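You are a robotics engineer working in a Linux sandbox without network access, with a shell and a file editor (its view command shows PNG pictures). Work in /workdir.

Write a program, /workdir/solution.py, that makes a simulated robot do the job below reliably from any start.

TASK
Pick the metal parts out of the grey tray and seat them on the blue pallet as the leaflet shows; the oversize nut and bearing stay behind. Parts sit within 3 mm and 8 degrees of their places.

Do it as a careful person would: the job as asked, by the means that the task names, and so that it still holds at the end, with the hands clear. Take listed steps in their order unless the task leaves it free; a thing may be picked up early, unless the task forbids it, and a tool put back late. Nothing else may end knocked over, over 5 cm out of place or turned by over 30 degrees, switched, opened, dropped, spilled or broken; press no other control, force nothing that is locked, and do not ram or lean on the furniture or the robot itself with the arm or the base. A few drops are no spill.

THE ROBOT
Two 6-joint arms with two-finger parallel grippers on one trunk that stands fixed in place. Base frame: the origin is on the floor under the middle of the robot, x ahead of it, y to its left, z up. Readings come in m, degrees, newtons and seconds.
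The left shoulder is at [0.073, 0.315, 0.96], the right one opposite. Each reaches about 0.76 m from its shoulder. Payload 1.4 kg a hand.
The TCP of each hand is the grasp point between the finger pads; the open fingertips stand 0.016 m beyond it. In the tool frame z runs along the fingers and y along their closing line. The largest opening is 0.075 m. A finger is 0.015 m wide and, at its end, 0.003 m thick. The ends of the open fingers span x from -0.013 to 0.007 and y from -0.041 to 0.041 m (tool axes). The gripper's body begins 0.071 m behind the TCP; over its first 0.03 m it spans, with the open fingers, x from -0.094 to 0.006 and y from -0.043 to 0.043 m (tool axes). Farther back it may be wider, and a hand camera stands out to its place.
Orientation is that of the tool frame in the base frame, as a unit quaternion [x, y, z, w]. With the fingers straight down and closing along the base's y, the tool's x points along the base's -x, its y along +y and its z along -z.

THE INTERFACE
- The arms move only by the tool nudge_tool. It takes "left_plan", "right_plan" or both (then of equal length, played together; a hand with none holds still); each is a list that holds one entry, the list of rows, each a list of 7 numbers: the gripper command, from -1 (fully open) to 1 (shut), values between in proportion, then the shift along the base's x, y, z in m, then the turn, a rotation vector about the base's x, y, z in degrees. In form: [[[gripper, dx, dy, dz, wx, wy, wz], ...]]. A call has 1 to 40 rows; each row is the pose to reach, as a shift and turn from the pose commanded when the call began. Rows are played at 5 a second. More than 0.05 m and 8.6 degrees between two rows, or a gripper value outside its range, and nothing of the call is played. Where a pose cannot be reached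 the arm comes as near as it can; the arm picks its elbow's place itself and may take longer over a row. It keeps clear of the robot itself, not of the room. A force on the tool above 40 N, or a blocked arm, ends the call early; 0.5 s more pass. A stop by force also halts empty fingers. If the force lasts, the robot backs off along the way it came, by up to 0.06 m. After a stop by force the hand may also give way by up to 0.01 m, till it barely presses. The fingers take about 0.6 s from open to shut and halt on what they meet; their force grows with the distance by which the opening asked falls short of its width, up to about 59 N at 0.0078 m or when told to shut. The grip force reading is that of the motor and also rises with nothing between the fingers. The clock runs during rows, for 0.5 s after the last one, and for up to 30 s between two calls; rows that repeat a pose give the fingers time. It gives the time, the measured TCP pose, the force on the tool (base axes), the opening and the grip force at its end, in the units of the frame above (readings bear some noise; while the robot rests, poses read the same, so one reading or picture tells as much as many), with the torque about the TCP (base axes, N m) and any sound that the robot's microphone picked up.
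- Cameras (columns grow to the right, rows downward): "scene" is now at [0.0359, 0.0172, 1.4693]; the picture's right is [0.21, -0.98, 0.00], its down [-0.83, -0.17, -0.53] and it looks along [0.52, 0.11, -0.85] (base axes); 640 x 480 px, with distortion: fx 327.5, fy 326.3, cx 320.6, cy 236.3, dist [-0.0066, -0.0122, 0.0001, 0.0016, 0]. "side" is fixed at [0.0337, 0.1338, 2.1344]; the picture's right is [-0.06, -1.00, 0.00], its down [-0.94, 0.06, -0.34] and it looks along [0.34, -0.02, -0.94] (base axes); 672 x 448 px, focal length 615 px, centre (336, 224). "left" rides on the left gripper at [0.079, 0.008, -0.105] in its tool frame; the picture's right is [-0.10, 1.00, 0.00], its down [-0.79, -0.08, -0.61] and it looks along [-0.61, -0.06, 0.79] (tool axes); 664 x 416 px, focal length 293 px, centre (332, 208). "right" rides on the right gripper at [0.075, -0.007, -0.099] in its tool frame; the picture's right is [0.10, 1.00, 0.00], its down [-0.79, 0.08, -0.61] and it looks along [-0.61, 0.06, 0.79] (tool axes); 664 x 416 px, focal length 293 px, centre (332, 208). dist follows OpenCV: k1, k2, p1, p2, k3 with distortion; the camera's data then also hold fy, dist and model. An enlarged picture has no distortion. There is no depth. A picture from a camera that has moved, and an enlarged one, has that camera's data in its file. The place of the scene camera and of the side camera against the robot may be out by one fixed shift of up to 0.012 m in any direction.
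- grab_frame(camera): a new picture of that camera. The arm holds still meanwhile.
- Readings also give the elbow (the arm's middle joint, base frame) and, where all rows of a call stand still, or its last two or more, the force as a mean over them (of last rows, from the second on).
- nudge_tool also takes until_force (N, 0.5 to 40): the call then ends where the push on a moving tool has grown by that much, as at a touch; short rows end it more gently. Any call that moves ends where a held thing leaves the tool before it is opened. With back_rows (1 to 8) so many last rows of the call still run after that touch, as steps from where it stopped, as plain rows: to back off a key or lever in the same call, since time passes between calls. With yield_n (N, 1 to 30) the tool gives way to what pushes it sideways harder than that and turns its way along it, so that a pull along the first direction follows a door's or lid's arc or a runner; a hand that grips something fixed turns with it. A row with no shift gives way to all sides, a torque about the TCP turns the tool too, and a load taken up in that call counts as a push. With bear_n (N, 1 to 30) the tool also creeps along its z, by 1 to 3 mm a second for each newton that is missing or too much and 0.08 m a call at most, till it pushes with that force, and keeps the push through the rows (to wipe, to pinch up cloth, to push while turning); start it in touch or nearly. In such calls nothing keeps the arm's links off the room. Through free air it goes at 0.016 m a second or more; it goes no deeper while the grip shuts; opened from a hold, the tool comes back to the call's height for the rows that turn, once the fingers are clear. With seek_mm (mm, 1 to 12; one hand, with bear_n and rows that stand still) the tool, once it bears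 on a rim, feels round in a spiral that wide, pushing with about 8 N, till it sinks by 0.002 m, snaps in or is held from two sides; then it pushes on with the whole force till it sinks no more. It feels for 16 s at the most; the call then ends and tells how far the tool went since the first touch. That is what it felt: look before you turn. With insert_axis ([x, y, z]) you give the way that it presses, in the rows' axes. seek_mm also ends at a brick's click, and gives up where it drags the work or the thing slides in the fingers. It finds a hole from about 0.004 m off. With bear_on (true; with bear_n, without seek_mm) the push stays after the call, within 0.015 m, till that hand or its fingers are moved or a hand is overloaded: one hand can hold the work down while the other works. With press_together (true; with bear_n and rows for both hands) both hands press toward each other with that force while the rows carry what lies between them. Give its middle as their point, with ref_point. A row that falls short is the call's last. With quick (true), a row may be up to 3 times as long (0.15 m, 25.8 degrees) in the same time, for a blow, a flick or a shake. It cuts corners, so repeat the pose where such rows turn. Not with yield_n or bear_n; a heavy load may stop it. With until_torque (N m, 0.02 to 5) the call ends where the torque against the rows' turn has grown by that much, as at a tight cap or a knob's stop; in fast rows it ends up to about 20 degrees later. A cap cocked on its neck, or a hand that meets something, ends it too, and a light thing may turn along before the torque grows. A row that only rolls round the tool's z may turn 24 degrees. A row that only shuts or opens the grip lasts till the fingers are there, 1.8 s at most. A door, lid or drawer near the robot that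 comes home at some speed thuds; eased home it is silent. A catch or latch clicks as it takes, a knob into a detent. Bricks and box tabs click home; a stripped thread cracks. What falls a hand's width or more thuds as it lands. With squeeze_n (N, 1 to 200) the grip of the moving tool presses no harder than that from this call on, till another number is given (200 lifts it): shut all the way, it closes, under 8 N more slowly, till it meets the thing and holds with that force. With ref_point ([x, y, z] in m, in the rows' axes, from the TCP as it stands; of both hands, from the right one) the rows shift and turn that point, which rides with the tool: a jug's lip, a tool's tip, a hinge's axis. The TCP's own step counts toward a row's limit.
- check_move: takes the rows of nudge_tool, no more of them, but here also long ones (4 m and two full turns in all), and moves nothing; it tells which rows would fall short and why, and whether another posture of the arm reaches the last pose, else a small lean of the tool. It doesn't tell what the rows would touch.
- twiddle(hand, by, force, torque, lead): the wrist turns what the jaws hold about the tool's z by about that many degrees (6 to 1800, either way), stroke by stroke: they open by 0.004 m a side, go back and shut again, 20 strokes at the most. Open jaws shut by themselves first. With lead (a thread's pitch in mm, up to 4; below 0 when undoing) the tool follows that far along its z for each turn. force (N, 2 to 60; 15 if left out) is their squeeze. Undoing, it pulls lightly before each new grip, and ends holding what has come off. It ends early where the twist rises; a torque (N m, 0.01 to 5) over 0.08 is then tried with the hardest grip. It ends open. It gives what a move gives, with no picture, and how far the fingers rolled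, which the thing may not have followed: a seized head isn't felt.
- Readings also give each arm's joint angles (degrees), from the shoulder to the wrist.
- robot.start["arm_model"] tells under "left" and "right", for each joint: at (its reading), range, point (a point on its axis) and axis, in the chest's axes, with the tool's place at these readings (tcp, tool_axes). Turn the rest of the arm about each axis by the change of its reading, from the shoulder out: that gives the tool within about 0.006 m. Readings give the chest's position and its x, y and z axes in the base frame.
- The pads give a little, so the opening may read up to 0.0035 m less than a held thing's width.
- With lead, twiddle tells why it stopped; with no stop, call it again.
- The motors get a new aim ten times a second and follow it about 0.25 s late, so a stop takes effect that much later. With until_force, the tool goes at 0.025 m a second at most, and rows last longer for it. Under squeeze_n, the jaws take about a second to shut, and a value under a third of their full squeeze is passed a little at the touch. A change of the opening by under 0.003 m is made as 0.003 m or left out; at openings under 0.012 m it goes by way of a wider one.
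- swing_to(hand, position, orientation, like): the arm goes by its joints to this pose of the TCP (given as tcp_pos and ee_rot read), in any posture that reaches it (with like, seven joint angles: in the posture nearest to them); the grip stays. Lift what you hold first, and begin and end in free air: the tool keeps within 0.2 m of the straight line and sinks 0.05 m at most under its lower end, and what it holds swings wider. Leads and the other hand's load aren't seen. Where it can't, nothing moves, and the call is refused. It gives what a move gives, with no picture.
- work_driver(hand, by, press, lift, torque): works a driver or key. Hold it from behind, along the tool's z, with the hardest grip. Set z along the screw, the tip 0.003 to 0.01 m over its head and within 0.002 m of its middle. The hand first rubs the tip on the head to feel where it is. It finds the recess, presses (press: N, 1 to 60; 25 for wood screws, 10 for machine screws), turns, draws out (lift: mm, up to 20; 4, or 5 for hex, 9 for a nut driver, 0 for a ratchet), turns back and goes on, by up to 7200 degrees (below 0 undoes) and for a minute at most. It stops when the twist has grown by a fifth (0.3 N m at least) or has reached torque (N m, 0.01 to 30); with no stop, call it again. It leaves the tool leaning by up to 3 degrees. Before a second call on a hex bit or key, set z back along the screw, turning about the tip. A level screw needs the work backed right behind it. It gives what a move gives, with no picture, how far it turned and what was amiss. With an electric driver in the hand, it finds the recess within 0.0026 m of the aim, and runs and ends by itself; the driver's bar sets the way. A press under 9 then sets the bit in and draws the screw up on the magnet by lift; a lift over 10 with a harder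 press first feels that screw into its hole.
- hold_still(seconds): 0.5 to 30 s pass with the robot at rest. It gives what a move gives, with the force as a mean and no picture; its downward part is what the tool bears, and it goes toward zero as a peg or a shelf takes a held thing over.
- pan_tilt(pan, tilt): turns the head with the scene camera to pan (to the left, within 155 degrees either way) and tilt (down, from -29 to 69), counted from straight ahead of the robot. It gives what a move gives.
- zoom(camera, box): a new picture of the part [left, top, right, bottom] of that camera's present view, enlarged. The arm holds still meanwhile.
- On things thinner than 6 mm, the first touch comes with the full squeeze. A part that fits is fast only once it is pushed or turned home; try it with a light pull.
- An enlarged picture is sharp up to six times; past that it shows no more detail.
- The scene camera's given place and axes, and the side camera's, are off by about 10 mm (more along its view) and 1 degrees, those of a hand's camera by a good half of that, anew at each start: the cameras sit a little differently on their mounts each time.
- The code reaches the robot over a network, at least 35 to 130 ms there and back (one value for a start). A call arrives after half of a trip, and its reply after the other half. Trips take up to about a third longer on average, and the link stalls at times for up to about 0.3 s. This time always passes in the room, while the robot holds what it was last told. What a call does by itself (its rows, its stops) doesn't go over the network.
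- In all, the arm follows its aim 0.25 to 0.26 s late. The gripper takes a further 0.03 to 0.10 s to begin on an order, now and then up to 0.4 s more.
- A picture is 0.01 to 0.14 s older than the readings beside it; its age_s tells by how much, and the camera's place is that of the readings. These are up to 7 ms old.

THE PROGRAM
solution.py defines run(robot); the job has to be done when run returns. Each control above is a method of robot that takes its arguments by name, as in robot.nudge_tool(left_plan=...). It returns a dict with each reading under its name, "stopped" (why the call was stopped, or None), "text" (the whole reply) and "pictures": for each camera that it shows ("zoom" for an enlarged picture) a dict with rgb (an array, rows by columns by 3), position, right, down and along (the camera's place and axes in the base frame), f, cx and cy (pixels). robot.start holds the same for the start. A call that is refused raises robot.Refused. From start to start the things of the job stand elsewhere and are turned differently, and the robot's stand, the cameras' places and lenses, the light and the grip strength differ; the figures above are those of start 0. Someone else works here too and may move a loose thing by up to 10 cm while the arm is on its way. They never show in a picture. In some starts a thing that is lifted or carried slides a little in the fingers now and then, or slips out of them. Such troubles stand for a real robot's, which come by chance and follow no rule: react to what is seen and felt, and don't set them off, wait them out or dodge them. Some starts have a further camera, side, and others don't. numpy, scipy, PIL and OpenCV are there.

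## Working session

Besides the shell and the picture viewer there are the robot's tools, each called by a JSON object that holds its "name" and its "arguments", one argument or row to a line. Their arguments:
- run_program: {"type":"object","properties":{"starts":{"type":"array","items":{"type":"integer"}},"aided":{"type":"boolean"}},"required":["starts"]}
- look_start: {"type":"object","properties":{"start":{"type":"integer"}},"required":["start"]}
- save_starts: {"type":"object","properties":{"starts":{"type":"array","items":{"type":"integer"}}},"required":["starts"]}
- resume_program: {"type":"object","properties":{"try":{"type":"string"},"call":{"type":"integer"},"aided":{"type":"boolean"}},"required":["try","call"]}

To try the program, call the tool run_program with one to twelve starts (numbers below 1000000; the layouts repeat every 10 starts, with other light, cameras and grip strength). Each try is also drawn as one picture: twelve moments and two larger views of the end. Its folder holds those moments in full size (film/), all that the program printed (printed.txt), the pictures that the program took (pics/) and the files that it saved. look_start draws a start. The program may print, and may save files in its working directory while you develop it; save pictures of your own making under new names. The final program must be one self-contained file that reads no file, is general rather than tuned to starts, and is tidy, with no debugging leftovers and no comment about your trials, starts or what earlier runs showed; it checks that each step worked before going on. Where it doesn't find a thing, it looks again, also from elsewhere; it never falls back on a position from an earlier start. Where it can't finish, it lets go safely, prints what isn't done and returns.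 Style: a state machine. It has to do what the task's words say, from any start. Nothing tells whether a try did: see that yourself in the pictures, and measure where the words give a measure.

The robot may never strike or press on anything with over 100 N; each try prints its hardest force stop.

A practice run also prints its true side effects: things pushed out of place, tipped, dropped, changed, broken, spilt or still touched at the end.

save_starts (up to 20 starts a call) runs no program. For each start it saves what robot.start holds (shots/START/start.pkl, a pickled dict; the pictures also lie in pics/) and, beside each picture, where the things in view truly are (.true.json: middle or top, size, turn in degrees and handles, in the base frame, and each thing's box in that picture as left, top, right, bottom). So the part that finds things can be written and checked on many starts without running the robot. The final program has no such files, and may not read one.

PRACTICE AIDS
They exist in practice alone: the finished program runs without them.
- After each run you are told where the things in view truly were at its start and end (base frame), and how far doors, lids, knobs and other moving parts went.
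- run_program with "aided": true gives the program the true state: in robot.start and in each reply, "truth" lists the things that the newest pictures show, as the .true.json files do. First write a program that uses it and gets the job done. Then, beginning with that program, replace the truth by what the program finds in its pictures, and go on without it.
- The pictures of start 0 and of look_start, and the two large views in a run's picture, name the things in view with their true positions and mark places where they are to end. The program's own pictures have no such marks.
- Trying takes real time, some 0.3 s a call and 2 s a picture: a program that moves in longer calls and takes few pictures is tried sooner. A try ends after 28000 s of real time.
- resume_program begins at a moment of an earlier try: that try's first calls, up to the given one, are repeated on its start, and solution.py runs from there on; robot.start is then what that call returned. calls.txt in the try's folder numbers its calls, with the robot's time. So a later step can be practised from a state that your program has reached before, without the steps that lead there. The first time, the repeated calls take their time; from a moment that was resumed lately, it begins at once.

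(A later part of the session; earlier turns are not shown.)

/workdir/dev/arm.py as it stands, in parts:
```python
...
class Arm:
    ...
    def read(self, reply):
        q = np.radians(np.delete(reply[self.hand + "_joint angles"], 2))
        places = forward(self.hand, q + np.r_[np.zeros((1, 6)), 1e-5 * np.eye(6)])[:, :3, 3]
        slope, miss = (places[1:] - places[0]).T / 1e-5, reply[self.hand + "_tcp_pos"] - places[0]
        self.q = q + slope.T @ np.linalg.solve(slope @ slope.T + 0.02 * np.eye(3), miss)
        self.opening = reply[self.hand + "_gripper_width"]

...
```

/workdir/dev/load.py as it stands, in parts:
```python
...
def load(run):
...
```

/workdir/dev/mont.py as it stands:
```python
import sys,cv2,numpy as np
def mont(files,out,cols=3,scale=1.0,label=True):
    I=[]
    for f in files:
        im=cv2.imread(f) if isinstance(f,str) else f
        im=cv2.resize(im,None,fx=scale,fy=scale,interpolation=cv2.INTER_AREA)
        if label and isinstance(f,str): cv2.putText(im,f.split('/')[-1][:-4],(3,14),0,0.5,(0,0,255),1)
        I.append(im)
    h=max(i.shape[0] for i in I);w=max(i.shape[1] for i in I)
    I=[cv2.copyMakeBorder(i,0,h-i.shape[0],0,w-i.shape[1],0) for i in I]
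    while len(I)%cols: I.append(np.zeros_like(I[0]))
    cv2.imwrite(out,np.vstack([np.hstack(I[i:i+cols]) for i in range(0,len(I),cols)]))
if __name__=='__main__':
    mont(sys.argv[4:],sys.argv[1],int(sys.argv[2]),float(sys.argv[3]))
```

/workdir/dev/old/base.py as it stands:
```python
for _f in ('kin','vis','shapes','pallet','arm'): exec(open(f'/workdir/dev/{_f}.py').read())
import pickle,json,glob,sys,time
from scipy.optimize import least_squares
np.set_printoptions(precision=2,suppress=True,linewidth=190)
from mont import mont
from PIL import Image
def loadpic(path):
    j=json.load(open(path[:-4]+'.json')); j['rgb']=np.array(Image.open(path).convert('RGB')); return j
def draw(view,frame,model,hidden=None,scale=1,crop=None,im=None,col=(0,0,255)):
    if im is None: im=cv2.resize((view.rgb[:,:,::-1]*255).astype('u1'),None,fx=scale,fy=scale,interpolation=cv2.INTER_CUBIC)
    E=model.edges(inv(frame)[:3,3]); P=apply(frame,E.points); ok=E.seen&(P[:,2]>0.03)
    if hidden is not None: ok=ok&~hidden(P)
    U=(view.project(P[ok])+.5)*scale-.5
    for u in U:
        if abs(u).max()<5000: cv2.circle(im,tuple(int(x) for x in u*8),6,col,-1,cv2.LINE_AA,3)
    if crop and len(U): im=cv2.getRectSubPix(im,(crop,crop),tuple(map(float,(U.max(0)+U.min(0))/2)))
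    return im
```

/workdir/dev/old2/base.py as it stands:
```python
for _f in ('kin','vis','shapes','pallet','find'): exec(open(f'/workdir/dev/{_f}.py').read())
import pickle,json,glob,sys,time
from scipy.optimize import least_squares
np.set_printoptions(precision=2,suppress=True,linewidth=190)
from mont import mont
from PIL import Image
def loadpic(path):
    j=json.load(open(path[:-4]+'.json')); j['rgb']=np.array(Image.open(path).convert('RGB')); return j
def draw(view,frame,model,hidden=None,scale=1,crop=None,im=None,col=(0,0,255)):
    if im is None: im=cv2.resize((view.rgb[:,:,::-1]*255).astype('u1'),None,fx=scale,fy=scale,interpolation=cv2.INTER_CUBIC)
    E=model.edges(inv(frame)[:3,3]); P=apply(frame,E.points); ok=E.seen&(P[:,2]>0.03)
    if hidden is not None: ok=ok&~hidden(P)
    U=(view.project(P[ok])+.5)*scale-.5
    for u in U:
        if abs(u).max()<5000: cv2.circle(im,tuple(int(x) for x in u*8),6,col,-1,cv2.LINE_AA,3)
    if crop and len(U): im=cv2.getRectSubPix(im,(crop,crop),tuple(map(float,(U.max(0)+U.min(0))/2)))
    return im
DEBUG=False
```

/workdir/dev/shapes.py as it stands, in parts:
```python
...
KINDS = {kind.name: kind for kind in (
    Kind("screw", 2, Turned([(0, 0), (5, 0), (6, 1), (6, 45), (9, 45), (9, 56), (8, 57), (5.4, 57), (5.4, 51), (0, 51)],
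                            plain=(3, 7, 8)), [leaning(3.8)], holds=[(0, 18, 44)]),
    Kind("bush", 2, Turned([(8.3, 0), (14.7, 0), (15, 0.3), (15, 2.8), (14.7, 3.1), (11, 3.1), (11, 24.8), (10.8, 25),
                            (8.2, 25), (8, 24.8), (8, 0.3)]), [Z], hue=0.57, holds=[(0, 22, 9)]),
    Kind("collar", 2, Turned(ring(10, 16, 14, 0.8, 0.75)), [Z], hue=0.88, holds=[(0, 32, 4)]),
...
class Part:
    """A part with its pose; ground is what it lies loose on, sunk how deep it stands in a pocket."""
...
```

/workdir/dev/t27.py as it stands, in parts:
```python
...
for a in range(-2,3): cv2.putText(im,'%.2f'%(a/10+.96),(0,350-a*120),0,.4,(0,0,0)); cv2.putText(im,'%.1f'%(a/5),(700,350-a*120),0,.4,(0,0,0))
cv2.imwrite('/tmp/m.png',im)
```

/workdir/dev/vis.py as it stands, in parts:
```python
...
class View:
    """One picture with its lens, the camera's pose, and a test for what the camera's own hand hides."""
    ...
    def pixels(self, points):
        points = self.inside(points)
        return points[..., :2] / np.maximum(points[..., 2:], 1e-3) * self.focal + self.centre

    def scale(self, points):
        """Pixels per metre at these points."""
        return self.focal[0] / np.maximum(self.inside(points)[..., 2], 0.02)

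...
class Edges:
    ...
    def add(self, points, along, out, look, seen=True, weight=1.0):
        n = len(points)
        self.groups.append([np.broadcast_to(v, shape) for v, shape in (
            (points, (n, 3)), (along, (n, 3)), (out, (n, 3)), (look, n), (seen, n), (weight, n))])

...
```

```bash
cd /workdir/dev; cat job.py rec.py; cat rp.py lg.py judge.py
```

```text
# ---------------------------------------------------------------- the job

TRIES, PUSH = 8, 7 * MM


class Job:
    """The state machine: each state is a method that returns the next one, or None at the end."""

    def __init__(self, robot):
        self.link = Link(robot)
        self.arms, self.head, self.scene = self.link.arms, self.link.head, Scene(self.link.head)
        self.relief = self.planner = self.move = self.held = self.goal = None
        self.tries, self.deliveries = collections.Counter(), 0
        self.dice = np.random.default_rng(0)

    def run(self):
        state = self.prepare
        while state:
            if DEBUG: log(state.__name__)
            state = state()

    # ---- states

    def prepare(self):
        """Finds each hand's camera on its hand, and gets the arms out of the head camera's way."""
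        for arm in self.arms:
            for turn in (-25, -10, -40):
                arm.swing(np.array([turn, -5, 88, 55, 90, 0]) * DEG)
                if arm.find_fingertips():
                    break
            arm.swing(PARK)
        self.head.turn(0, 55)
        return self.survey

    def survey(self):
        for arm in self.arms:
            self.park(arm)
        if not self.scene.survey([apply(arm.tool(), hand_points(arm, arm.opening)) for arm in self.arms], self.held):
            return self.finish
        self.relief = Relief(self.scene)
        if not self.arms[0].sightings:
            return self.calibrate
        if self.held:
            self.planner = Planner(self.arms, self.scene, self.held, self.planner.seat, self.dice)
        return self.deliver if self.held else self.choose

    def calibrate(self):
        """Shows each arm the nearer of tray and pallet from several postures, to learn the arm's errors."""
        groups = [Group([self.scene.tray, *self.scene.parts]), Group([self.scene.pallet])]
        for arm in self.arms:
            group = min(groups, key=lambda group: length(group.frame[:3, 3] - shoulder(arm.hand)))
            for q in viewpoints(arm, self.relief, group, 7):
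                if self.travel(arm, q, 44 * MM):
                    view = arm.look(apply(group.frame, corners([0.18, 0.18, 0.01])))
                    fit = sight(group, view, 9 if len(arm.sightings) < 2 else 4)
                    if fit.share > 0.6:
                        arm.learn(group.frame, view, fit)
            self.park(arm)
        return self.survey

    def choose(self):
        """Takes the leaflet's first open step, and the easiest part for it."""
        seat = next((seat for seat in self.scene.pallet.seats if not seat.filled and self.tries[seat] < TRIES), None)
        if seat is None:
            return self.finish
        self.tries[seat] += 1
        parts = [part for part in self.scene.parts if part.kind is seat.kind]
        parts = [part for part in parts if part.ground is not self.scene.foam or part.handled] or parts
        planners = [Planner(self.arms, self.scene, part, seat, self.tries[seat] > 3 and self.dice) for part in parts]
        self.move, self.planner = min(((planner.taking(), planner) for planner in planners),
                                      key=lambda pair: pair[0].cost, default=(Move(), None))
        if DEBUG: log(seat.kind.name, say(self.move))
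        if self.move.cost < DEAD_END:
            return self.take
        self.tries[seat] += 2
        return self.survey

    def take(self):
        """Looks at the part from above, closes the fingers on it and lifts it."""
        arm, grip, part = self.move.arm, self.move.grip, self.planner.part
        part.frame = self.move.frame
        arm.aim_opening(grip.opening)
        if not self.hover(arm, part.frame @ grip.frame, 0.06):
            return self.survey
        view = arm.look(part.middle + corners([0.035] * 3))
        fit = refit(part, view, 12 * MM, 10 * DEG, sink=1.2 * MM)
        if DEBUG: note('take', part.kind.name, view, part, fit, (fit.frame - part.frame)[:3, 3] * 1e3)
        if fit.share < 0.4:
            return self.survey
        tool = fit.frame @ grip.frame
        if arm.alight(tool, LIFT, 2.5 * MM, 2 * MM) is None:
            return self.back_off
        shift = step_between(tool, arm.tool())[:3] * [1, 0, 1]
        arm.set_opening(0)
        if DEBUG: log('grip', round(arm.opening * 1e3, 1), 'off', step_between(tool, arm.tool())[:3] * 1e3)
        if not self.grips_well(arm, grip):
            return self.back_off
        self.scene.parts.remove(part)
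        self.held, self.move.grip = Part(part.kind, part.frame), Grip(grip.frame @ pose(shift=shift), grip.width)
        self.deliveries = 0
        arm.glide(raised(arm.tool(), LIFT))
        return self.deliver

    def deliver(self):
        """Carries the part to over its seat or, if this grip does not get it there, to over a bare place."""
        arm, grip = self.move.arm, self.move.grip
        if not self.grips_well(arm, grip):
            return self.lose
        self.deliveries += 1
        move = self.planner.placing(arm, grip, to_seat=self.deliveries <= 3)
        if DEBUG: log(say(move))
        if move.cost == math.inf or self.deliveries > 6:
            return self.set_down
        if not (self.hover(arm, move.frame @ grip.frame, 0.055 if move.seat else 0.035) and self.grips_well(arm, grip)):
            return self.deliver
        self.move = move
        return self.line_up if move.seat else self.set_down

    def lose(self):
        """The part has left the fingers."""
        if DEBUG: log('LOST', self.held.kind.name, self.move.arm.opening, self.move.arm.tool()[:3, 3] * 1e3)
        self.held = None
        return self.back_off

    def set_down(self):
        arm, grip, frame = self.move.arm, self.move.grip, self.move.frame
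        tool = frame @ grip.frame
        arm.glide(raised(tool, LIFT), raised(tool, 5 * MM))
        arm.glide(raised(tool, -4 * MM), pace=0.005)
        if DEBUG: log('down', (arm.tool() - tool)[:3, 3] * 1e3)
        ground = min((self.scene.foam, self.scene.table), key=lambda ground: abs(ground.height - frame[2, 3]))
        self.scene.parts.append(Part(self.held.kind, frame, ground))
        self.scene.parts[-1].handled = True
        return self.back_off

    def line_up(self):
        """Brings the part just over its seat, as the hand's camera sees both."""
        arm, seat, pallet = self.move.arm, self.move.seat, self.scene.pallet
        place, seen = inv(pallet.frame) @ self.move.frame, pallet.frame
        for reach in (3, 0):
            self.measure_grip()
            seen = self.sight_pallet(seen, reach)
            if not self.grips_well(arm, self.move.grip):
                return self.lose
            if seen is None or length((seen - pallet.frame)[:3, 3]) > 0.025:
                return self.survey
            self.goal = seen @ place @ self.move.grip.frame
            if reach and not arm.glide(raised(self.goal, seat.entry + 7 * MM)):
                return self.deliver
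        return self.insert

    def insert(self):
        """Lowers the part into its seat; where it stays on top, tries again a little to each side."""
        arm, seat = self.move.arm, self.move.seat
        aim = arm.alight(raised(self.goal, seat.entry + 4 * MM), 0.01, 1.2 * MM, 4 * MM)
        for shift in [] if aim is None else [0 * X, *circle(3.2 * MM, 6)[0]]:
            over = pose(shift=shift) @ aim
            pushed = raised(over, -seat.entry - 4 * MM - PUSH)
            arm.glide(*[over] * bool(shift.any()), pushed, pace=0.006)
            if DEBUG: log('in', (arm.tool() - self.goal)[:3, 3] * 1e3)
            if (arm.tool() - self.goal)[2, 3] > 1.2 * MM:
                arm.glide(*(pose(shift=side) @ pushed for side in [*circle(3 * MM, 6)[0], 0 * X]))
                if DEBUG: log('wiggled', (arm.tool() - self.goal)[:3, 3] * 1e3)
            if not self.grips_well(arm, self.move.grip):
                seat.filled = True
                return self.lose
            if (arm.tool() - self.goal)[2, 3] < max(3.2 * MM, 0.4 * seat.entry):
                arm.follow([arm.q])
                seat.filled = True
                return self.back_off
            arm.glide(raised(over, 2 * MM))
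        arm.glide(raised(self.goal, seat.entry + LIFT))
        return self.deliver

    def back_off(self):
        """Lets go and lifts the fingers clear."""
        arm = self.move.arm
        arm.set_opening(self.move.grip.opening)
        self.held = None
        arm.glide(raised(arm.tool(), LIFT))
        self.relief = Relief(self.scene)
        return self.survey

    def finish(self):
        left = [seat.kind.name for seat in self.scene.pallet.seats if not seat.filled]
        print("Not seated: " + ", ".join(left) if left else "All twelve parts are seated.")

    # ---- steps that states share

    @staticmethod
    def grips_well(arm, grip):
        return -4 * MM < arm.opening - grip.width < 2.5 * MM

    def travel(self, arm, goal, wanted=14 * MM, relief=None):
        points = hand_points(arm, max(arm.opening, arm.aimed_opening()))
        if self.held and arm is self.move.arm:
            points = np.vstack([points, apply(inv(self.move.grip.frame), self.held.kind.shape.hull[::2])])
        stops = route(arm, relief or self.relief, goal, points, wanted)
        if DEBUG and stops is None: log('NO ROUTE')
        return stops is not None and arm.swing(*stops)

    def hover(self, arm, tool, height):
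        q = arm.solve(raised(tool, LIFT), 0.0)
        return not np.isnan(q[0]) and self.travel(arm, perch(arm, q, tool[2, 3] + height), relief=self.planner.relief)

    def park(self, arm):
        if np.abs(arm.q - PARK).max() > 3 * DEG:
            self.travel(arm, PARK, 24 * MM)

    def sight_pallet(self, supposed, reach):
        """The pallet's pose as the working hand's camera sees it, or None."""
        arm, pallet = self.move.arm, self.scene.pallet
        view = arm.look()
        fingers, hull = view.hides, self.held.cover(view, 2 * MM)
        view.hides = lambda points: fingers(points) | hull[tuple(np.clip(view.pixels(points), 0, view.size - 1).astype(int).T[::-1])]
        group = Group([pallet, *pallet.seated()])
        group.frame = supposed
        fit = sight(group, view, reach) if reach else fit_edges(group, view, supposed, spread(Z, 3 * MM, 3 * MM, 0.02, 0.01), [3, 2, 1.2, 0.8])
        if DEBUG: note('pallet', '', view, group, fit, step_between(supposed, fit.frame) * np.repeat([1e3, 1 / DEG], 3))
        return fit.frame if fit.share > 0.55 else None

    def measure_grip(self):
        """Finds the held part in the hand's camera; between the pads it can only have slid, or turned about their line."""
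        arm, grip, part = self.move.arm, self.move.grip, self.held
        tool = arm.tool()
        view = arm.look(apply(tool @ inv(grip.frame), part.kind.middle) + corners([part.kind.shape.radius + 0.012] * 2 + [part.kind.shape.height / 2 + 0.01]))
        slides = grid(span(6 * MM, 1.5 * MM), [0], span(6 * MM, 1.5 * MM))
        starts = []
        for turn in span(12 * DEG, 4 * DEG):
            starts.append(tool @ pose(rot(turn * Y), PAD + slides) @ pose(shift=-PAD) @ inv(grip.frame))
        scores = np.concatenate([rank(part, view, frames, 0.8 * MM) for frames in starts])
        lever = np.zeros((6, 6))
        pad = grip.frame @ pose(shift=PAD)
        lever[:3, :3] = lever[3:, 3:] = pad[:3, :3]
        lever[:3, 3:] = np.cross(np.eye(3), pad[:3, 3]) @ pad[:3, :3]
        covariance = lever @ np.diag(np.square([2 * MM, 0.5 * MM, 2 * MM, 0.01, 0.04, 0.015])) @ lever.T
        prior = tool @ inv(grip.frame)
        fits = [fit_edges(part, view, start, covariance, [2, 1.2, 0.8, 0.6], prior)
                for start in [prior, *distinct(np.concatenate(starts), scores, 2, 3 * MM, 0.02)]]
        fit = max(fits, key=lambda fit: fit.share * (1.1 if fit is fits[0] else 1))
        if DEBUG: note('held', part.kind.name, view, part, fit, step_between(tool @ pose(shift=PAD), fit.frame @ pad) * np.repeat([1e3, 1 / DEG], 3))
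        if fit.share > 0.35:
            self.move.grip = Grip(inv(fit.frame) @ tool, grip.width)
        part.frame = tool @ inv(self.move.grip.frame)


def run(robot):
    Job(robot).run()

import pickle as _pk, time as _time, traceback as _tb, os as _os
np.set_printoptions(precision=1,suppress=True,linewidth=170)
DEBUG=True
_L=[]
def log(*a): _L.append('%d '%len(REC.log)+' '.join(str(x) for x in a))
def say(m):
    if m.cost==math.inf: return 'NONE'
    T=m.frame@m.grip.frame; q=m.arm.solve(T); G=m.grip.frame
    return '%s%.1f a%d t%d j6=%.0f w%d %s'%(m.arm.hand[0].upper(),m.cost,math.degrees(math.copysign(math.acos(min(1,-G[2,2])),-G[2,0])),math.copysign(math.degrees(math.acos(min(1,-T[2,2]))),-T[2,0]),q[5]/DEG,m.grip.width*1e3,'seat' if m.seat else '@%.2f,%.2f,%.2f'%tuple(m.frame[:3,3]))
def note(what,name,view,model,fit,*more):
    if what in('take','held','still','sits','pallet') : REC.views.append(dict(n=len(REC.log),what=what,name=name,cam=view.frame.copy(),prior=model.frame.copy(),fit=fit.frame,share=fit.share,ground=getattr(getattr(model,'ground',None),'name',None)))
    if what in('still','sits','locate','identify'):
        REC.notes.append((len(REC.log),what,name,fit.share,more))
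        if what=='identify' or fit.share>{'still':.55,'sits':.6,'locate':.8}[what] and (what!='sits' or (length(more[0])<1.5 and more[1]<3)): return
    log(' ',what,name,'%.2f'%fit.share,*[np.round(m,1) if np.ndim(m) else round(float(m),2) for m in more])
    im=(view.rgb[:,:,::-1]*255).astype('u1').copy(); E=edges_in_sight(model,view,fit.frame); U=view.pixels(apply(fit.frame,E.points)[E.seen])
    for u in U:
        if abs(u).max()<5000: cv2.circle(im,tuple(int(x) for x in u*8),6,(0,0,255),-1,cv2.LINE_AA,3)
    if what in('still','sits') and len(U): im=cv2.resize(cv2.getRectSubPix(im,(200,150),tuple(map(float,U.mean(0)))),None,fx=2,fy=2)
    cv2.imwrite('n%04d_%s_%s.jpg'%(len(REC.log),what,name.replace(' ','')),im)
class Rec:
    def __init__(s,r):
        s.r=r; s.start=r.start; s.Refused=r.Refused; s.log=[]; s.t0=_time.time(); s.notes=[]; s.views=[]
    def __getattr__(s,name):
        def f(**k):
            a=getattr(s.r,name)(**k)
            b=dict(a); b['pictures']={c:{x:y for x,y in p.items() if x!='rgb'} for c,p in a.get('pictures',{}).items()}
            s.log.append((name,k,b))
            if a.get('stopped'): log('[stopped]',a['stopped'])
            if 'sound' in a or 'thud' in a.get('text',''): log('[sound]',a.get('sound'),[l for l in a['text'].split('\n') if 'thud' in l])
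            if len(s.log)>LIMIT: raise SystemExit
            return a
        return f
    def save(s):
        _pk.dump(dict(start=s.start,log=s.log,notes=s.notes,views=s.views),open('rec.pkl','wb')); open('log.txt','w').write('\n'.join(_L)+'\n')
_run=run
LIMIT=900
def run(robot):
    global REC
    REC=Rec(robot)
    try: _run(REC)
    except SystemExit: print('LIMIT')
    finally:
        REC.save(); print('real',round(_time.time()-REC.t0),'cpu',round(_time.process_time()))
# replay(folder, hooks): runs the folder's own program on its recording; hooks(ns,r) may patch it
import sys,os
exec(open('/workdir/dev/base.py').read())
class Stop(BaseException): pass
def replay(folder,hooks,until=10**9):
    folder='/workdir/runs/'+folder; os.makedirs('/tmp/rp',exist_ok=True); os.chdir('/tmp/rp')
    ns={}; exec(open(folder+'/solution.py').read(),ns); r=Replay(folder)
    ns['note']=lambda *a:None; ns['log']=lambda *a:None; hooks(ns,r)
    reply=r.reply
    def rep(i):
        if i>=until: raise Stop
        return reply(i)
    r.reply=rep; job=ns['Job'](r); ns['job']=job
    try: job.run()
    except Stop: pass
    np.set_printoptions(precision=2)
    return ns,job,r
# terse log: one line a move; only odd values are shown in full
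import sys,re
import numpy as np
def vec(s):
    m=re.search(r'\[([^\]]*)\]',s); return np.array([float(x) for x in m.group(1).split()]) if m else None
def f(v): return '['+' '.join('%.0f'%x for x in v)+']'
for run in sys.argv[1].split(','):
  lo,hi=(int(sys.argv[2]),int(sys.argv[3])) if len(sys.argv)>2 else (0,10**6)
  out=[];print('==',run)
  for l in open('/workdir/runs/%s/log.txt'%run):
    n,_,t=l.strip().partition(' '); t=re.sub(' +',' ',t).strip()
    if not n.isdigit() or not lo<=int(n)<=hi: continue
    w=t.split()
    if re.search(r'[LR][0-9.]+ a-?\d+ t',t) or t.endswith('NONE'):
        out.append(('\n%s '%n if not re.match(r'[LR][0-9.]+ |NONE',t) else '> ')+re.sub(r' w\d+','',t).replace('j6=','j'))
    elif len(w)==1 and w[0] in('survey','choose','take','deliver','back_off','insert','set_down','line_up','prepare','approach'): pass
    elif w[0]=='miss':
        v=vec(t); out.append('m'+f(v) if np.linalg.norm(v)>5 else '.')
    elif w[0]=='take': out.append('T'+w[2][1:]+(f(vec(t)) if np.linalg.norm(vec(t))>5 else ''))
    elif w[0]=='held': out.append('H'+w[2][1:]+(f(vec(t)) if abs(vec(t)).max()>3 else ''))
    elif w[0] in('pallet','tray'): out.append(w[0][0].upper()+w[0][1]+w[1][1:]+(f(vec(t)) if abs(vec(t)).max()>4 else ''))
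    elif w[0]=='grip': out.append('g'+w[1]+(f(vec(t)) if abs(vec(t)).max()>3 else ''))
    elif w[0] in('in','wiggled','down'): out.append(w[0][0]+'%.0f'%vec(t)[2])
    else: out.append('|'+t[:70]+'|')
  print(' '.join(out).replace('. .','..').replace('. .','..'))
import pickle,sys,glob,numpy as np
SEATS=[('screw',-96,54,.7755),('screw',-40,54,.7755),('bush',30,54,.7775),('bush',92,54,.7775),('collar',-96,0,.772),('collar',-40,0,.772),('pulley',26,0,.778),('ball bearing',92,2,.767),('steel nut',-98,-54,.7665),('steel nut',-46,-54,.7665),('key',18,-54,.767),('key',88,-54,.767)]
for f in sorted(glob.glob('/workdir/runs/%s/rec.pkl'%sys.argv[1])):
    R=pickle.load(open(f,'rb')); T=[l[2]['truth'] for l in R['log'] if l[2].get('truth') and l[0]=='grab_frame' and l[1]['camera']=='scene']
    if not T: continue
    first,last=T[0],T[-1]; P=[t for t in last if 'pallet' in t['name']]
    if not P: print(f,'no pallet'); continue
    P=P[0]; a=np.radians(P['yaw']+90+180); best=None
    for a in np.radians(P['yaw']+np.array([0,90,180,270])):
        Rm=np.array([[np.cos(a),-np.sin(a)],[np.sin(a),np.cos(a)]]); out=[]
        for n,x,y,z in SEATS:
            p=np.r_[P['centre'][:2]+Rm@[x/1e3,y/1e3],z]; c=[t for t in last if n in t['name']]
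            t=min(c,key=lambda t:np.linalg.norm(t['centre']-p)) if c else None
            out.append((n,np.linalg.norm(t['centre']-p)*1e3 if t else 999,t['tilt'] if t else 0,(t['centre'][2]-z)*1e3 if t else 0))
        s=sum(min(o[1],30) for o in out)
        if best is None or s<best[0]: best=(s,out)
    bad=['%s %.0fmm z%+.0f t%d'%(o[0],o[1],o[3],o[2]) for o in best[1] if o[1]>2.6 or min(o[2],180-o[2] if o[0] in('collar','ball bearing','steel nut','key') else 999)>5]
    moved=['%s moved %.0f'%(t['name'],np.linalg.norm(np.subtract(t['centre'],u['centre']))*1e3) for t in first for u in last if t['name']==u['name'] and any(w in t['name'] for w in('pallet','tray','oversize','leaflet')) and np.linalg.norm(np.subtract(t['centre'],u['centre']))>.003]
    print(f.split('/')[-2],'calls',len(R['log']),'OK' if not bad else 'BAD',bad,moved,open(f[:-7]+'printed.txt').read().strip().replace('\n',' ')[-130:])
```

View /workdir/start0/pics/000_scene.png

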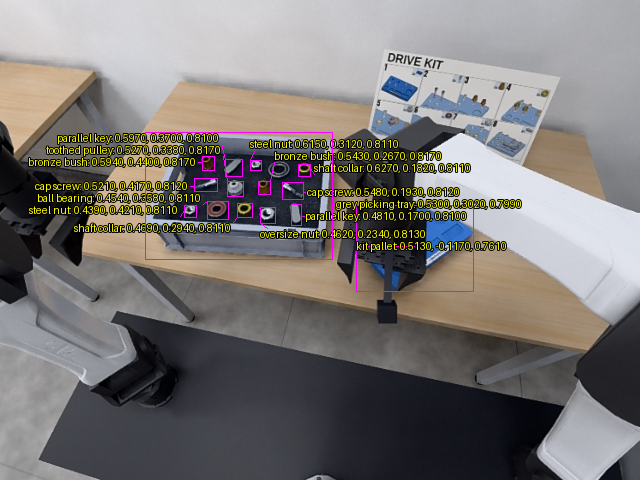

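```bash
cd /workdir; ls runs | tail -32; ls runs/019_start20 | head -20; cat dev/base.py; python dev/lg.py 019_start20 | cut -c1-260; du -sh runs; df -h /workdir | tail -1
```

```text
010_start2
011_start2
012_start2
012_start7
013_start0
014_start10
014_start11
014_start12
014_start13
014_start14
014_start15
014_start16
014_start17
014_start18
014_start19
015_start0
016_start0
016_start3
017_start17
017_start3
018_start13
019_start20
019_start21
019_start22
019_start23
019_start24
019_start25
019_start26
019_start27
019_start28
019_start29
020_start1
calls.txt
film
film.png
log.txt
n0060_take_screw.jpg
n0076_take_screw.jpg
n0081_held_screw.jpg
n0082_pallet_.jpg
n0084_held_screw.jpg
n0085_pallet_.jpg
n0099_take_screw.jpg
n0117_take_screw.jpg
n0123_held_screw.jpg
n0124_pallet_.jpg
n0126_held_screw.jpg
n0127_pallet_.jpg
n0141_take_bush.jpg
n0160_take_bush.jpg
n0165_held_bush.jpg
n0166_pallet_.jpg
for _f in ('kin','vis','shapes','pallet','arm','find','plan'): exec(open(f'/workdir/dev/{_f}.py').read())
import pickle,json,glob,sys,time
from scipy.optimize import least_squares
np.set_printoptions(precision=2,suppress=True,linewidth=190)
from mont import mont
from PIL import Image
def loadpic(path):
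    j=json.load(open(path[:-4]+'.json')); j['rgb']=np.array(Image.open(path).convert('RGB')); return j
def draw(view,frame,model,scale=1,crop=None,im=None,col=(0,0,255)):
    if im is None: im=cv2.resize((view.rgb[:,:,::-1]*255).astype('u1'),None,fx=scale,fy=scale,interpolation=cv2.INTER_CUBIC)
    E=edges_in_sight(model,view,frame); P=apply(frame,E.points)
    U=(view.pixels(P[E.seen])+.5)*scale-.5
    for u in U:
        if abs(u).max()<5000: cv2.circle(im,tuple(int(x) for x in u*8),6,col,-1,cv2.LINE_AA,3)
    if crop and len(U): im=cv2.getRectSubPix(im,(crop,crop),tuple(map(float,(U.max(0)+U.min(0))/2)))
    return im
DEBUG=False
class Replay:
    """plays back a recorded run call by call"""
    class Refused(Exception): pass
    def __init__(s,folder):
        s.folder=folder; R=pickle.load(open(folder+'/rec.pkl','rb')); s.start,s.log,s.notes=R['start'],R['log'],R['notes']; s.i=0
        files=sorted((f for f in glob.glob(folder+'/pics/*.png') if '/000_' not in f),key=lambda f:int(f.split('/')[-1].split('_')[0]))
        s.files=dict(zip([i for i,l in enumerate(s.log) if l[2]['pictures']],files))
    def reply(s,i):
        a=dict(s.log[i][2]); a['pictures']={c:dict(p,rgb=np.array(Image.open(s.files[i]).convert('RGB'))) for c,p in a['pictures'].items()}
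        return a
    def __getattr__(s,name):
        def f(**k):
            assert s.log[s.i][0]==name,(s.i+1,s.log[s.i][0],name)
            s.i+=1; return s.reply(s.i-1)
        return f
def opening(folder):
    r=Replay(folder); link=Link(r); scene=Scene(link.head)
    for arm in link.arms:
        arm.swing(np.array([-25,-5,88,55,90,0])*DEG); ok=arm.find_fingertips(); arm.swing(PARK)
    link.head.turn(0,55)
    ok=scene.survey([apply(a.tool(),hand_points(a,a.opening)) for a in link.arms])
    return r,link,scene
def restored(s):
    """scene and calibrated arms from run 014"""
    r=Replay(f'/workdir/runs/014_start{s}'); link=Link(r); scene=Scene(link.head); n=r.notes[-1]
    _,scene.pallet.frame,scene.tray.frame,parts,scene.bare,scene.tall,C,cal=n
    link.head.whole=View(r.reply(13)['pictures']['scene']); link.head.whole.frame=C
    scene.table.height=scene.tray.frame[2,3]-.117; scene.foam.height=scene.tray.frame[2,3]-.053; scene.pallet.frame[2,3]=scene.deck.height=scene.table.height+.025
    scene.parts=[Part(KINDS[k],f,scene.foam) for k,f in parts]
    for a,(e,m) in zip(link.arms,cal): a.adopt(e); a.mount=m; a.q=PARK
    return link,scene
== 019_start20
|calibrate| 
58 screw L6.9 a-90 t-3 j-99 @0.54,0.17,0.82 T.44[-5 -1 0] .. g16.5 > L6.6 a-90 t-3 j-16 @0.37,-0.01,0.76 d-1 
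74 screw R3.6 a54 t-31 j-56 @0.38,-0.01,0.76 T.77 . g16.5 > R2.6 a54 t54 j2 seat H.75 Pa.81 H.71 Pa.73 m[-3 -3 -3] ... i-0 
97 screw L7.0 a-90 t-3 j111 @0.50,0.45,0.82 T.76 ... g16.8 > L6.6 a-90 t-3 j-16 @0.37,-0.01,0.76 d0 
115 screw R3.6 a54 t-31 j-53 @0.38,-0.01,0.76 T.78 .. g16.5 > R2.6 a54 t54 j-2 seat H.78 Pa.81 H.74 Pa.77 .... i-0 
139 bush L3.9 a0 t0 j67 @0.54,0.28,0.82 T.94 m[2 -0 5] . m[-2 -1 -5] .. g20.7 > L3.9 a0 t0 j-0 @0.36,-0.01,0.75 d-0 
158 bush R0.9 a21 t22 j-1 @0.36,-0.01,0.75 T.79 . g20.7 > R0.4 a21 t21 j4 seat H.81 Pa.78 H.86 Pa.80 . i-2 
178 bush L5.9 a21 t21 j8 @0.59,0.45,0.82 T.87 m[-0 -1 -6] . m[4 1 11] 
189 bush L5.9 a21 t21 j5 @0.59,0.45,0.82 T.87 .. g20.4 > L5.3 a21 t21 j-5 @0.36,0.04,0.75 d-2 
205 bush R1.8 a32 t32 j4 @0.36,0.04,0.75 T.70 . g20.2 > R0.9 a32 t31 j-1 seat H.76 Pa.92 H.75 Pa.90 .... i-0 
228 collar L0.4 a0 t0 j13 @0.47,0.30,0.82 T.78 .. g30.5 > L0.4 a0 t0 j-102 seat H.88 Pa.75 H.84 Pa.75 .... i-0 |sits screw 0.60 [ 0.3 0.2 -0.1] 0.48| 
253 collar L1.9 a32 t32 j-21 @0.63,0.19,0.82 T.84[2 -5 1] .... g30.5 > L1.0 a32 t31 j43 seat H.94 Pa.77 H.94 Pa.84 m[-3 0 -4] .. i-0 
278 pulley L3.2 a0 t0 j61 @0.53,0.35,0.82 T.61 . g20.2 > L3.2 a0 t0 j-0 @0.36,-0.01,0.75 d-1 
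293 pulley R0.2 a0 t0 j-15 @0.36,-0.01,0.75 T.73 . g20.4 > R0.2 a0 t0 j87 seat H.80 Pa.80 H.82 Pa.75 ... m[-1 -2 -5] . i-1 |sits screw 0.60 [ 0.2 0.2 -0.2] 0.71| |sits pulley 0.85 [ 0.2 0.1 -0.1] 3.32| 
317 bearing L3.9 a0 t0 j-0 @0.45,0.37,0.82 T.92 . g45.9 > L3.9 a0 t0 j-2 @0.36,0.02,0.75 d-1 |sits pulley 0.85 [ 0.2 0.1 -0.1] 3.12| 
332 bearing R0.9 a21 t21 j16 @0.36,0.02,0.75 T.84 . g45.4 > R0.4 a21 t21 j11 seat H.78 Pa.81 H.88 Pa.78 ..... i-0 |sits pulley 0.87 [ 0.2 0.1 -0. ] 3.22| 
356 nut L0.5 a0 t0 j-56 @0.44,0.43,0.82 T.82 . g23.0 > L0.4 a0 t0 j-111 seat H.81 Pa.71 H.85 Pa.71 ..... i3 w2 |sits screw 0.60 [ 0.3 0.2 -0.2] 0.67| |sits pulley 0.85 [ 0.2 0. -0.1] 3.08| 
382 nut L1.9 a32 t32 j-11 @0.62,0.32,0.82 T.85 ... g23.0 > L0.9 a32 t31 j3 seat H.88 Pa.82 H.87 Pa.80 ..... i1 
408 key L3.3 a0 t0 j34 @0.48,0.18,0.82 T.88 . g19.3 > L3.3 a0 t0 j-41 @0.34,0.02,0.75 d2 |sits screw 0.60 [ 0.3 0.2 -0.1] 0.68| |sits pulley 0.86 [ 0.2 0.1 -0. ] 3.26| 
423 key R0.3 a0 t0 j-39 @0.34,0.02,0.75 T.86 . g19.3 > R0.3 a0 t0 j55 seat H.77 Pa.81 H.67 Pa.79 ..... i-0 |sits screw 0.60 [ 0.3 0.2 -0.1] 0.62| |sits pulley 0.87 [ 0.3 0.1 -0. ] 3.21| 
447 key L4.6 a21 t23 j-30 @0.60,0.38,0.82 T.92 ... g19.0 > L4.1 a21 t21 j25 @0.36,-0.15,0.75 d4 |sits key 0.97 [-0. 0. 0.1] 3.02| 
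464 key R0.6 a11 t12 j55 @0.36,-0.15,0.75 T.86 . g19.3 > R0.5 a11 t11 j51 seat H.81 Pa.85 H.72 Pa.81 ..... i1 w2 |sits pulley 0.86 [ 0.3 0.1 -0. ] 3.23| |finish|
1.7G	runs
/dev/vda        252G  3.4G   78G   5% /
```

```bash
cd /workdir; cat > /tmp/a.py <<'E'
import pickle,glob,re,collections
C=collections.Counter(); S=collections.Counter(); K=collections.Counter()
for f in glob.glob('runs/01[6-9]*/rec.pkl')+glob.glob('runs/020*/rec.pkl'):
    for n,k,b in pickle.load(open(f,'rb'))['log']:
        if n not in('nudge_tool','swing_to'): continue
        for key in b: K[key]+=1
        if b.get('stopped'): S[re.sub(r'-?[0-9.]+','#',b['stopped'])[:200]]+=1
        for l in b['text'].split('\n'):
            if re.match(r'(left_|right_|time_s|chest|head pan)',l): continue
            C[re.sub(r'-?[0-9][0-9.]*','#',l).replace('left','H').replace('right','H')[:330]]+=1
for t,c in C.most_common(30): print(c,t)
print(); [print(c,t) for t,c in S.most_common()]
print(K)
E
python /tmp/a.py; ls -la /tmp/screws.pkl; cat dev/exp7.py | head -50
```

```text
3928 H joints allow a turn about the tool's z of: [#, #]
275 stops so far: #, the hardest at # N
33 H hand out of reach, approached as far as the arm can: row # (row #: the arm would meet the robot's body; short by # m and # degrees)
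21 stops so far: #
8 H hand out of reach, approached as far as the arm can: row # (row #: joint # at its end (# is at the shoulder); short by # m and # degrees)
2 stopped in row # (H hand): the held thing H the tool; the commanded pose is now the measured one
2 stopped in row # (H hand): the arm was blocked; the commanded pose is now the measured one
1 stopped in row # (H hand): the force on the tool passed its limit at # N (the readings are from after the stop); the commanded pose is now the measured one
1 H hand out of reach, approached as far as the arm can: row # (row #: the arm can't take that pose from this posture; short by # m and # degrees)
1 heard: thud
1 H hand out of reach, approached as far as the arm can: row # (row #: joint #, # at its end (# is at the shoulder); short by # m and # degrees)

2 stopped in row # (left hand): the arm was blocked; the commanded pose is now the measured one
1 stopped in row # (left hand): the held thing left the tool; the commanded pose is now the measured one
1 stopped in row # (right hand): the force on the tool passed its limit at # N (the readings are from after the stop); the commanded pose is now the measured one
1 stopped in row # (right hand): the held thing left the tool; the commanded pose is now the measured one
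Counter({'stopped': 3931, 'text': 3931, 'time_s': 3931, 'left_tcp_pos': 3931, 'left_ee_rot': 3931, 'left_force': 3931, 'left_wrist_torque': 3931, 'left_gripper_width': 3931, 'left_grasp_force': 3931, 'left_joint angles': 3931, 'left_elbow': 3931, 'right_tcp_pos': 3931, 'right_ee_rot': 3931, 'right_force': 3931, 'right_wrist_torque': 3931, 'right_gripper_width': 3931, 'right_grasp_force': 3931, 'right_joint angles': 3931, 'right_elbow': 3931, 'chest position': 3931, 'chest axes': 3931, 'head pan, tilt': 3931, 'truth': 3931, 'pictures': 3931, "right joints allow a turn about the tool's z of": 1977, "left joints allow a turn about the tool's z of": 1951, 'left_mean force': 614, 'right_mean force': 614, 'stops so far': 296, 'right hand out of reach, approached as far as the arm can': 23, 'left hand out of reach, approached as far as the arm can': 20, 'stopped in row 6 (right hand)': 2, 'stopped in row 9 (left hand)': 1, 'stopped in row 2 (left hand)': 1, 'heard': 1, 'stopped in row 38 (left hand)': 1})
-rw-r--r-- 1 agent agent 72557924 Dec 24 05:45 /tmp/screws.pkl
def run(robot):
    import pickle
    link=Link(robot); out=[]
    for arm in link.arms: arm.swing(PARK)
    def rows_to(arm,path):
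        o=forward(arm.hand,arm.command); T=forward(arm.hand,path)
        return np.c_[[-1.0]*len(T),T[:,:3,3]-o[:3,3],np.degrees(rotvec(T[:,:3,:3]@o[:3,:3].T))].tolist()
    def sync(arm,q):
        T=forward(arm.hand,q); r=link.call('swing_to',hand=arm.hand,position=T[:3,3].tolist(),orientation=Rotation.from_matrix(T[:3,:3]).as_quat().tolist(),like=np.insert(q/DEG,2,0).tolist())
        arm.command=q; log('sync',r['time_s'],(arm.q-q)/DEG,[l for l in r['text'].split('\n') if not l.startswith(('left_','right_','chest','head','time'))])
    READY=np.array([-10,15,90,65,90,0])*DEG
    arm=link.arms[0]
    for k in range(3):
        arm.swing(READY); log('at',robot.log[-1][2]['time_s'],(arm.q-arm.command)/DEG)
        arm.command=arm.command+np.array([1,-2,2,1,1,2])*DEG*(k>0)
        arm.swing(READY+[.2,.1,-.1,0,.1,.1]); log('offset',robot.log[-1][2]['time_s'],(arm.q-arm.command)/DEG)
        sync(arm,arm.q if k<2 else READY)
        for s in (1,-1,1,-1):
            arm.swing(READY+s*np.array([.1,.1,.1,.1,.1,.1])); log('  after',(arm.q-arm.command)/DEG)
    arm.swing(PARK)
    dice=np.random.default_rng(1)
    for arm in link.arms:
        arm.swing(READY); n=0
        while n<260:
            x,y,z,pitch,roll,spin=dice.uniform([.12,-.6,.745,-60,-35,-118],[.42,.6,1.0,60,35,118])
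            head=math.atan2(y-shoulder(arm.hand)[1],x-.06)
            T=pose(about(Z,head)@about(-Y,pitch*DEG)@about(X,roll*DEG*dice.uniform())@DOWN@about(Z,spin*DEG),[x,y,z])
            q=arm.solve(T)
            if np.isnan(q[0]) or q[0]<-1.2 or not (q[0]>1.0 or q[2]>1.9 or q[1]<-.1): continue
            n+=1; path=np.linspace(arm.command,q,21)[1:]
            try: r=robot.check_move(**{arm.hand+'_plan':[rows_to(arm,path)]})
            except robot.Refused as e: log('refused',e); continue
            out.append((arm.hand,path,r['text']))
        arm.swing(PARK)
    pickle.dump(out,open('checks.pkl','wb'))
```

```bash
cd /workdir/dev; cat t30.py; cat mont.py; cat > t31.py <<'E'
exec(open('base.py').read())
D=pickle.load(open('/tmp/screws.pkl','rb')); print(len(D), collections.Counter((d['what'],d['ground']) for d in D)); print({k:(getattr(v,'shape',v)) for k,v in D[0].items()})
E
OMP_NUM_THREADS=1 python t31.py
```

```text
exec(open('/workdir/dev/rp.py').read())
S=[]
for s in (20,22,23,24,25,28,29):
    def hooks(ns,r):
        def note(what,name,view,model,fit,*more):
            if name=='screw' and (what=='take' or what=='identify' and more[0][3]>.2):
                tr=[t for t in r.log[r.i-1][2].get('truth',[]) if 'screw' in t['name']]
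                S.append(dict(s=s,n=r.i,what=what,pic=r.reply(r.i-1)['pictures'],cam=view.frame.copy(),rgb=view.rgb,focal=view.focal,centre=view.centre,frame=fit.frame,share=fit.share,more=more,ground=model.ground.name,
                   hid=None if what!='take' else (ns['job'].move.arm.tool(),ns['job'].move.arm.opening,ns['job'].move.arm.mount)))
                del S[-1]['pic']; S[-1]['rgb']=(view.rgb*255+.5).astype('u1')
        ns['note']=note
    replay('019_start%d'%s,hooks,135)
pickle.dump(S,open('/tmp/screws.pkl','wb'))
for d in S:
    if d['what']=='identify': print(d['s'],d['n'],d['ground'],d['frame'][:3,2].round(1),round(d['share'],2),d['more'][0])
import sys,cv2,numpy as np
def mont(files,out,cols=3,scale=1.0,label=True):
    I=[]
    for f in files:
        im=cv2.imread(f) if isinstance(f,str) else f
        im=cv2.resize(im,None,fx=scale,fy=scale,interpolation=cv2.INTER_AREA)
        if label and isinstance(f,str): cv2.putText(im,f.split('/')[-1][:-4],(3,14),0,0.5,(0,0,255),1)
        I.append(im)
    h=max(i.shape[0] for i in I);w=max(i.shape[1] for i in I)
    I=[cv2.copyMakeBorder(i,0,h-i.shape[0],0,w-i.shape[1],0) for i in I]
    while len(I)%cols: I.append(np.zeros_like(I[0]))
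    cv2.imwrite(out,np.vstack([np.hstack(I[i:i+cols]) for i in range(0,len(I),cols)]))
if __name__=='__main__':
    mont(sys.argv[4:],sys.argv[1],int(sys.argv[2]),float(sys.argv[3]))
82 Counter({('identify', 'tray'): 49, ('take', 'tray'): 19, ('take', 'table'): 14})
{'s': 20, 'n': 20, 'what': 'identify', 'cam': (4, 4), 'rgb': (480, 640, 3), 'focal': (2,), 'centre': (2,), 'frame': (4, 4), 'share': (), 'more': (array([1.  , 0.64, 0.65, 0.2 ]),), 'ground': 'tray', 'hid': None}
```

```bash
cd /workdir/dev; cat > t31.py <<'E'
exec(open('base.py').read())
D=pickle.load(open('/tmp/screws.pkl','rb'))
def mk(d):
    v=View(dict(rgb=d['rgb'],f=d['focal'][0],fy=d['focal'][1],cx=d['centre'][0],cy=d['centre'][1],right=d['cam'][:3,0],down=d['cam'][:3,1],along=d['cam'][:3,2],position=d['cam'][:3,3]))
    return v
if __name__=='__main__':
  ims=[]; seen=set()
  for d in D:
    key=(d['s'],d['n'],tuple((d['frame'][:2,3]+.028*d['frame'][:2,2]).round(1)))
    if key in seen: continue
    seen.add(key)
    v=mk(d); p=Part(KINDS['screw'],d['frame']); c=v.pixels(p.middle); k=v.scale(p.middle)*.085
    im=cv2.resize(cv2.getRectSubPix(np.ascontiguousarray(d['rgb'][:,:,::-1]),(int(k),int(k)),tuple(map(float,c))),(200,200),interpolation=cv2.INTER_CUBIC)
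    cv2.putText(im,'%d %d %s'%(d['s'],d['n'],d['what'][0]),(3,12),0,.4,(0,0,255)); ims.append(im)
  print(len(ims)); mont(ims[:54],'/tmp/m.png',9)
E
OMP_NUM_THREADS=1 python t31.py
```

```text
60
```

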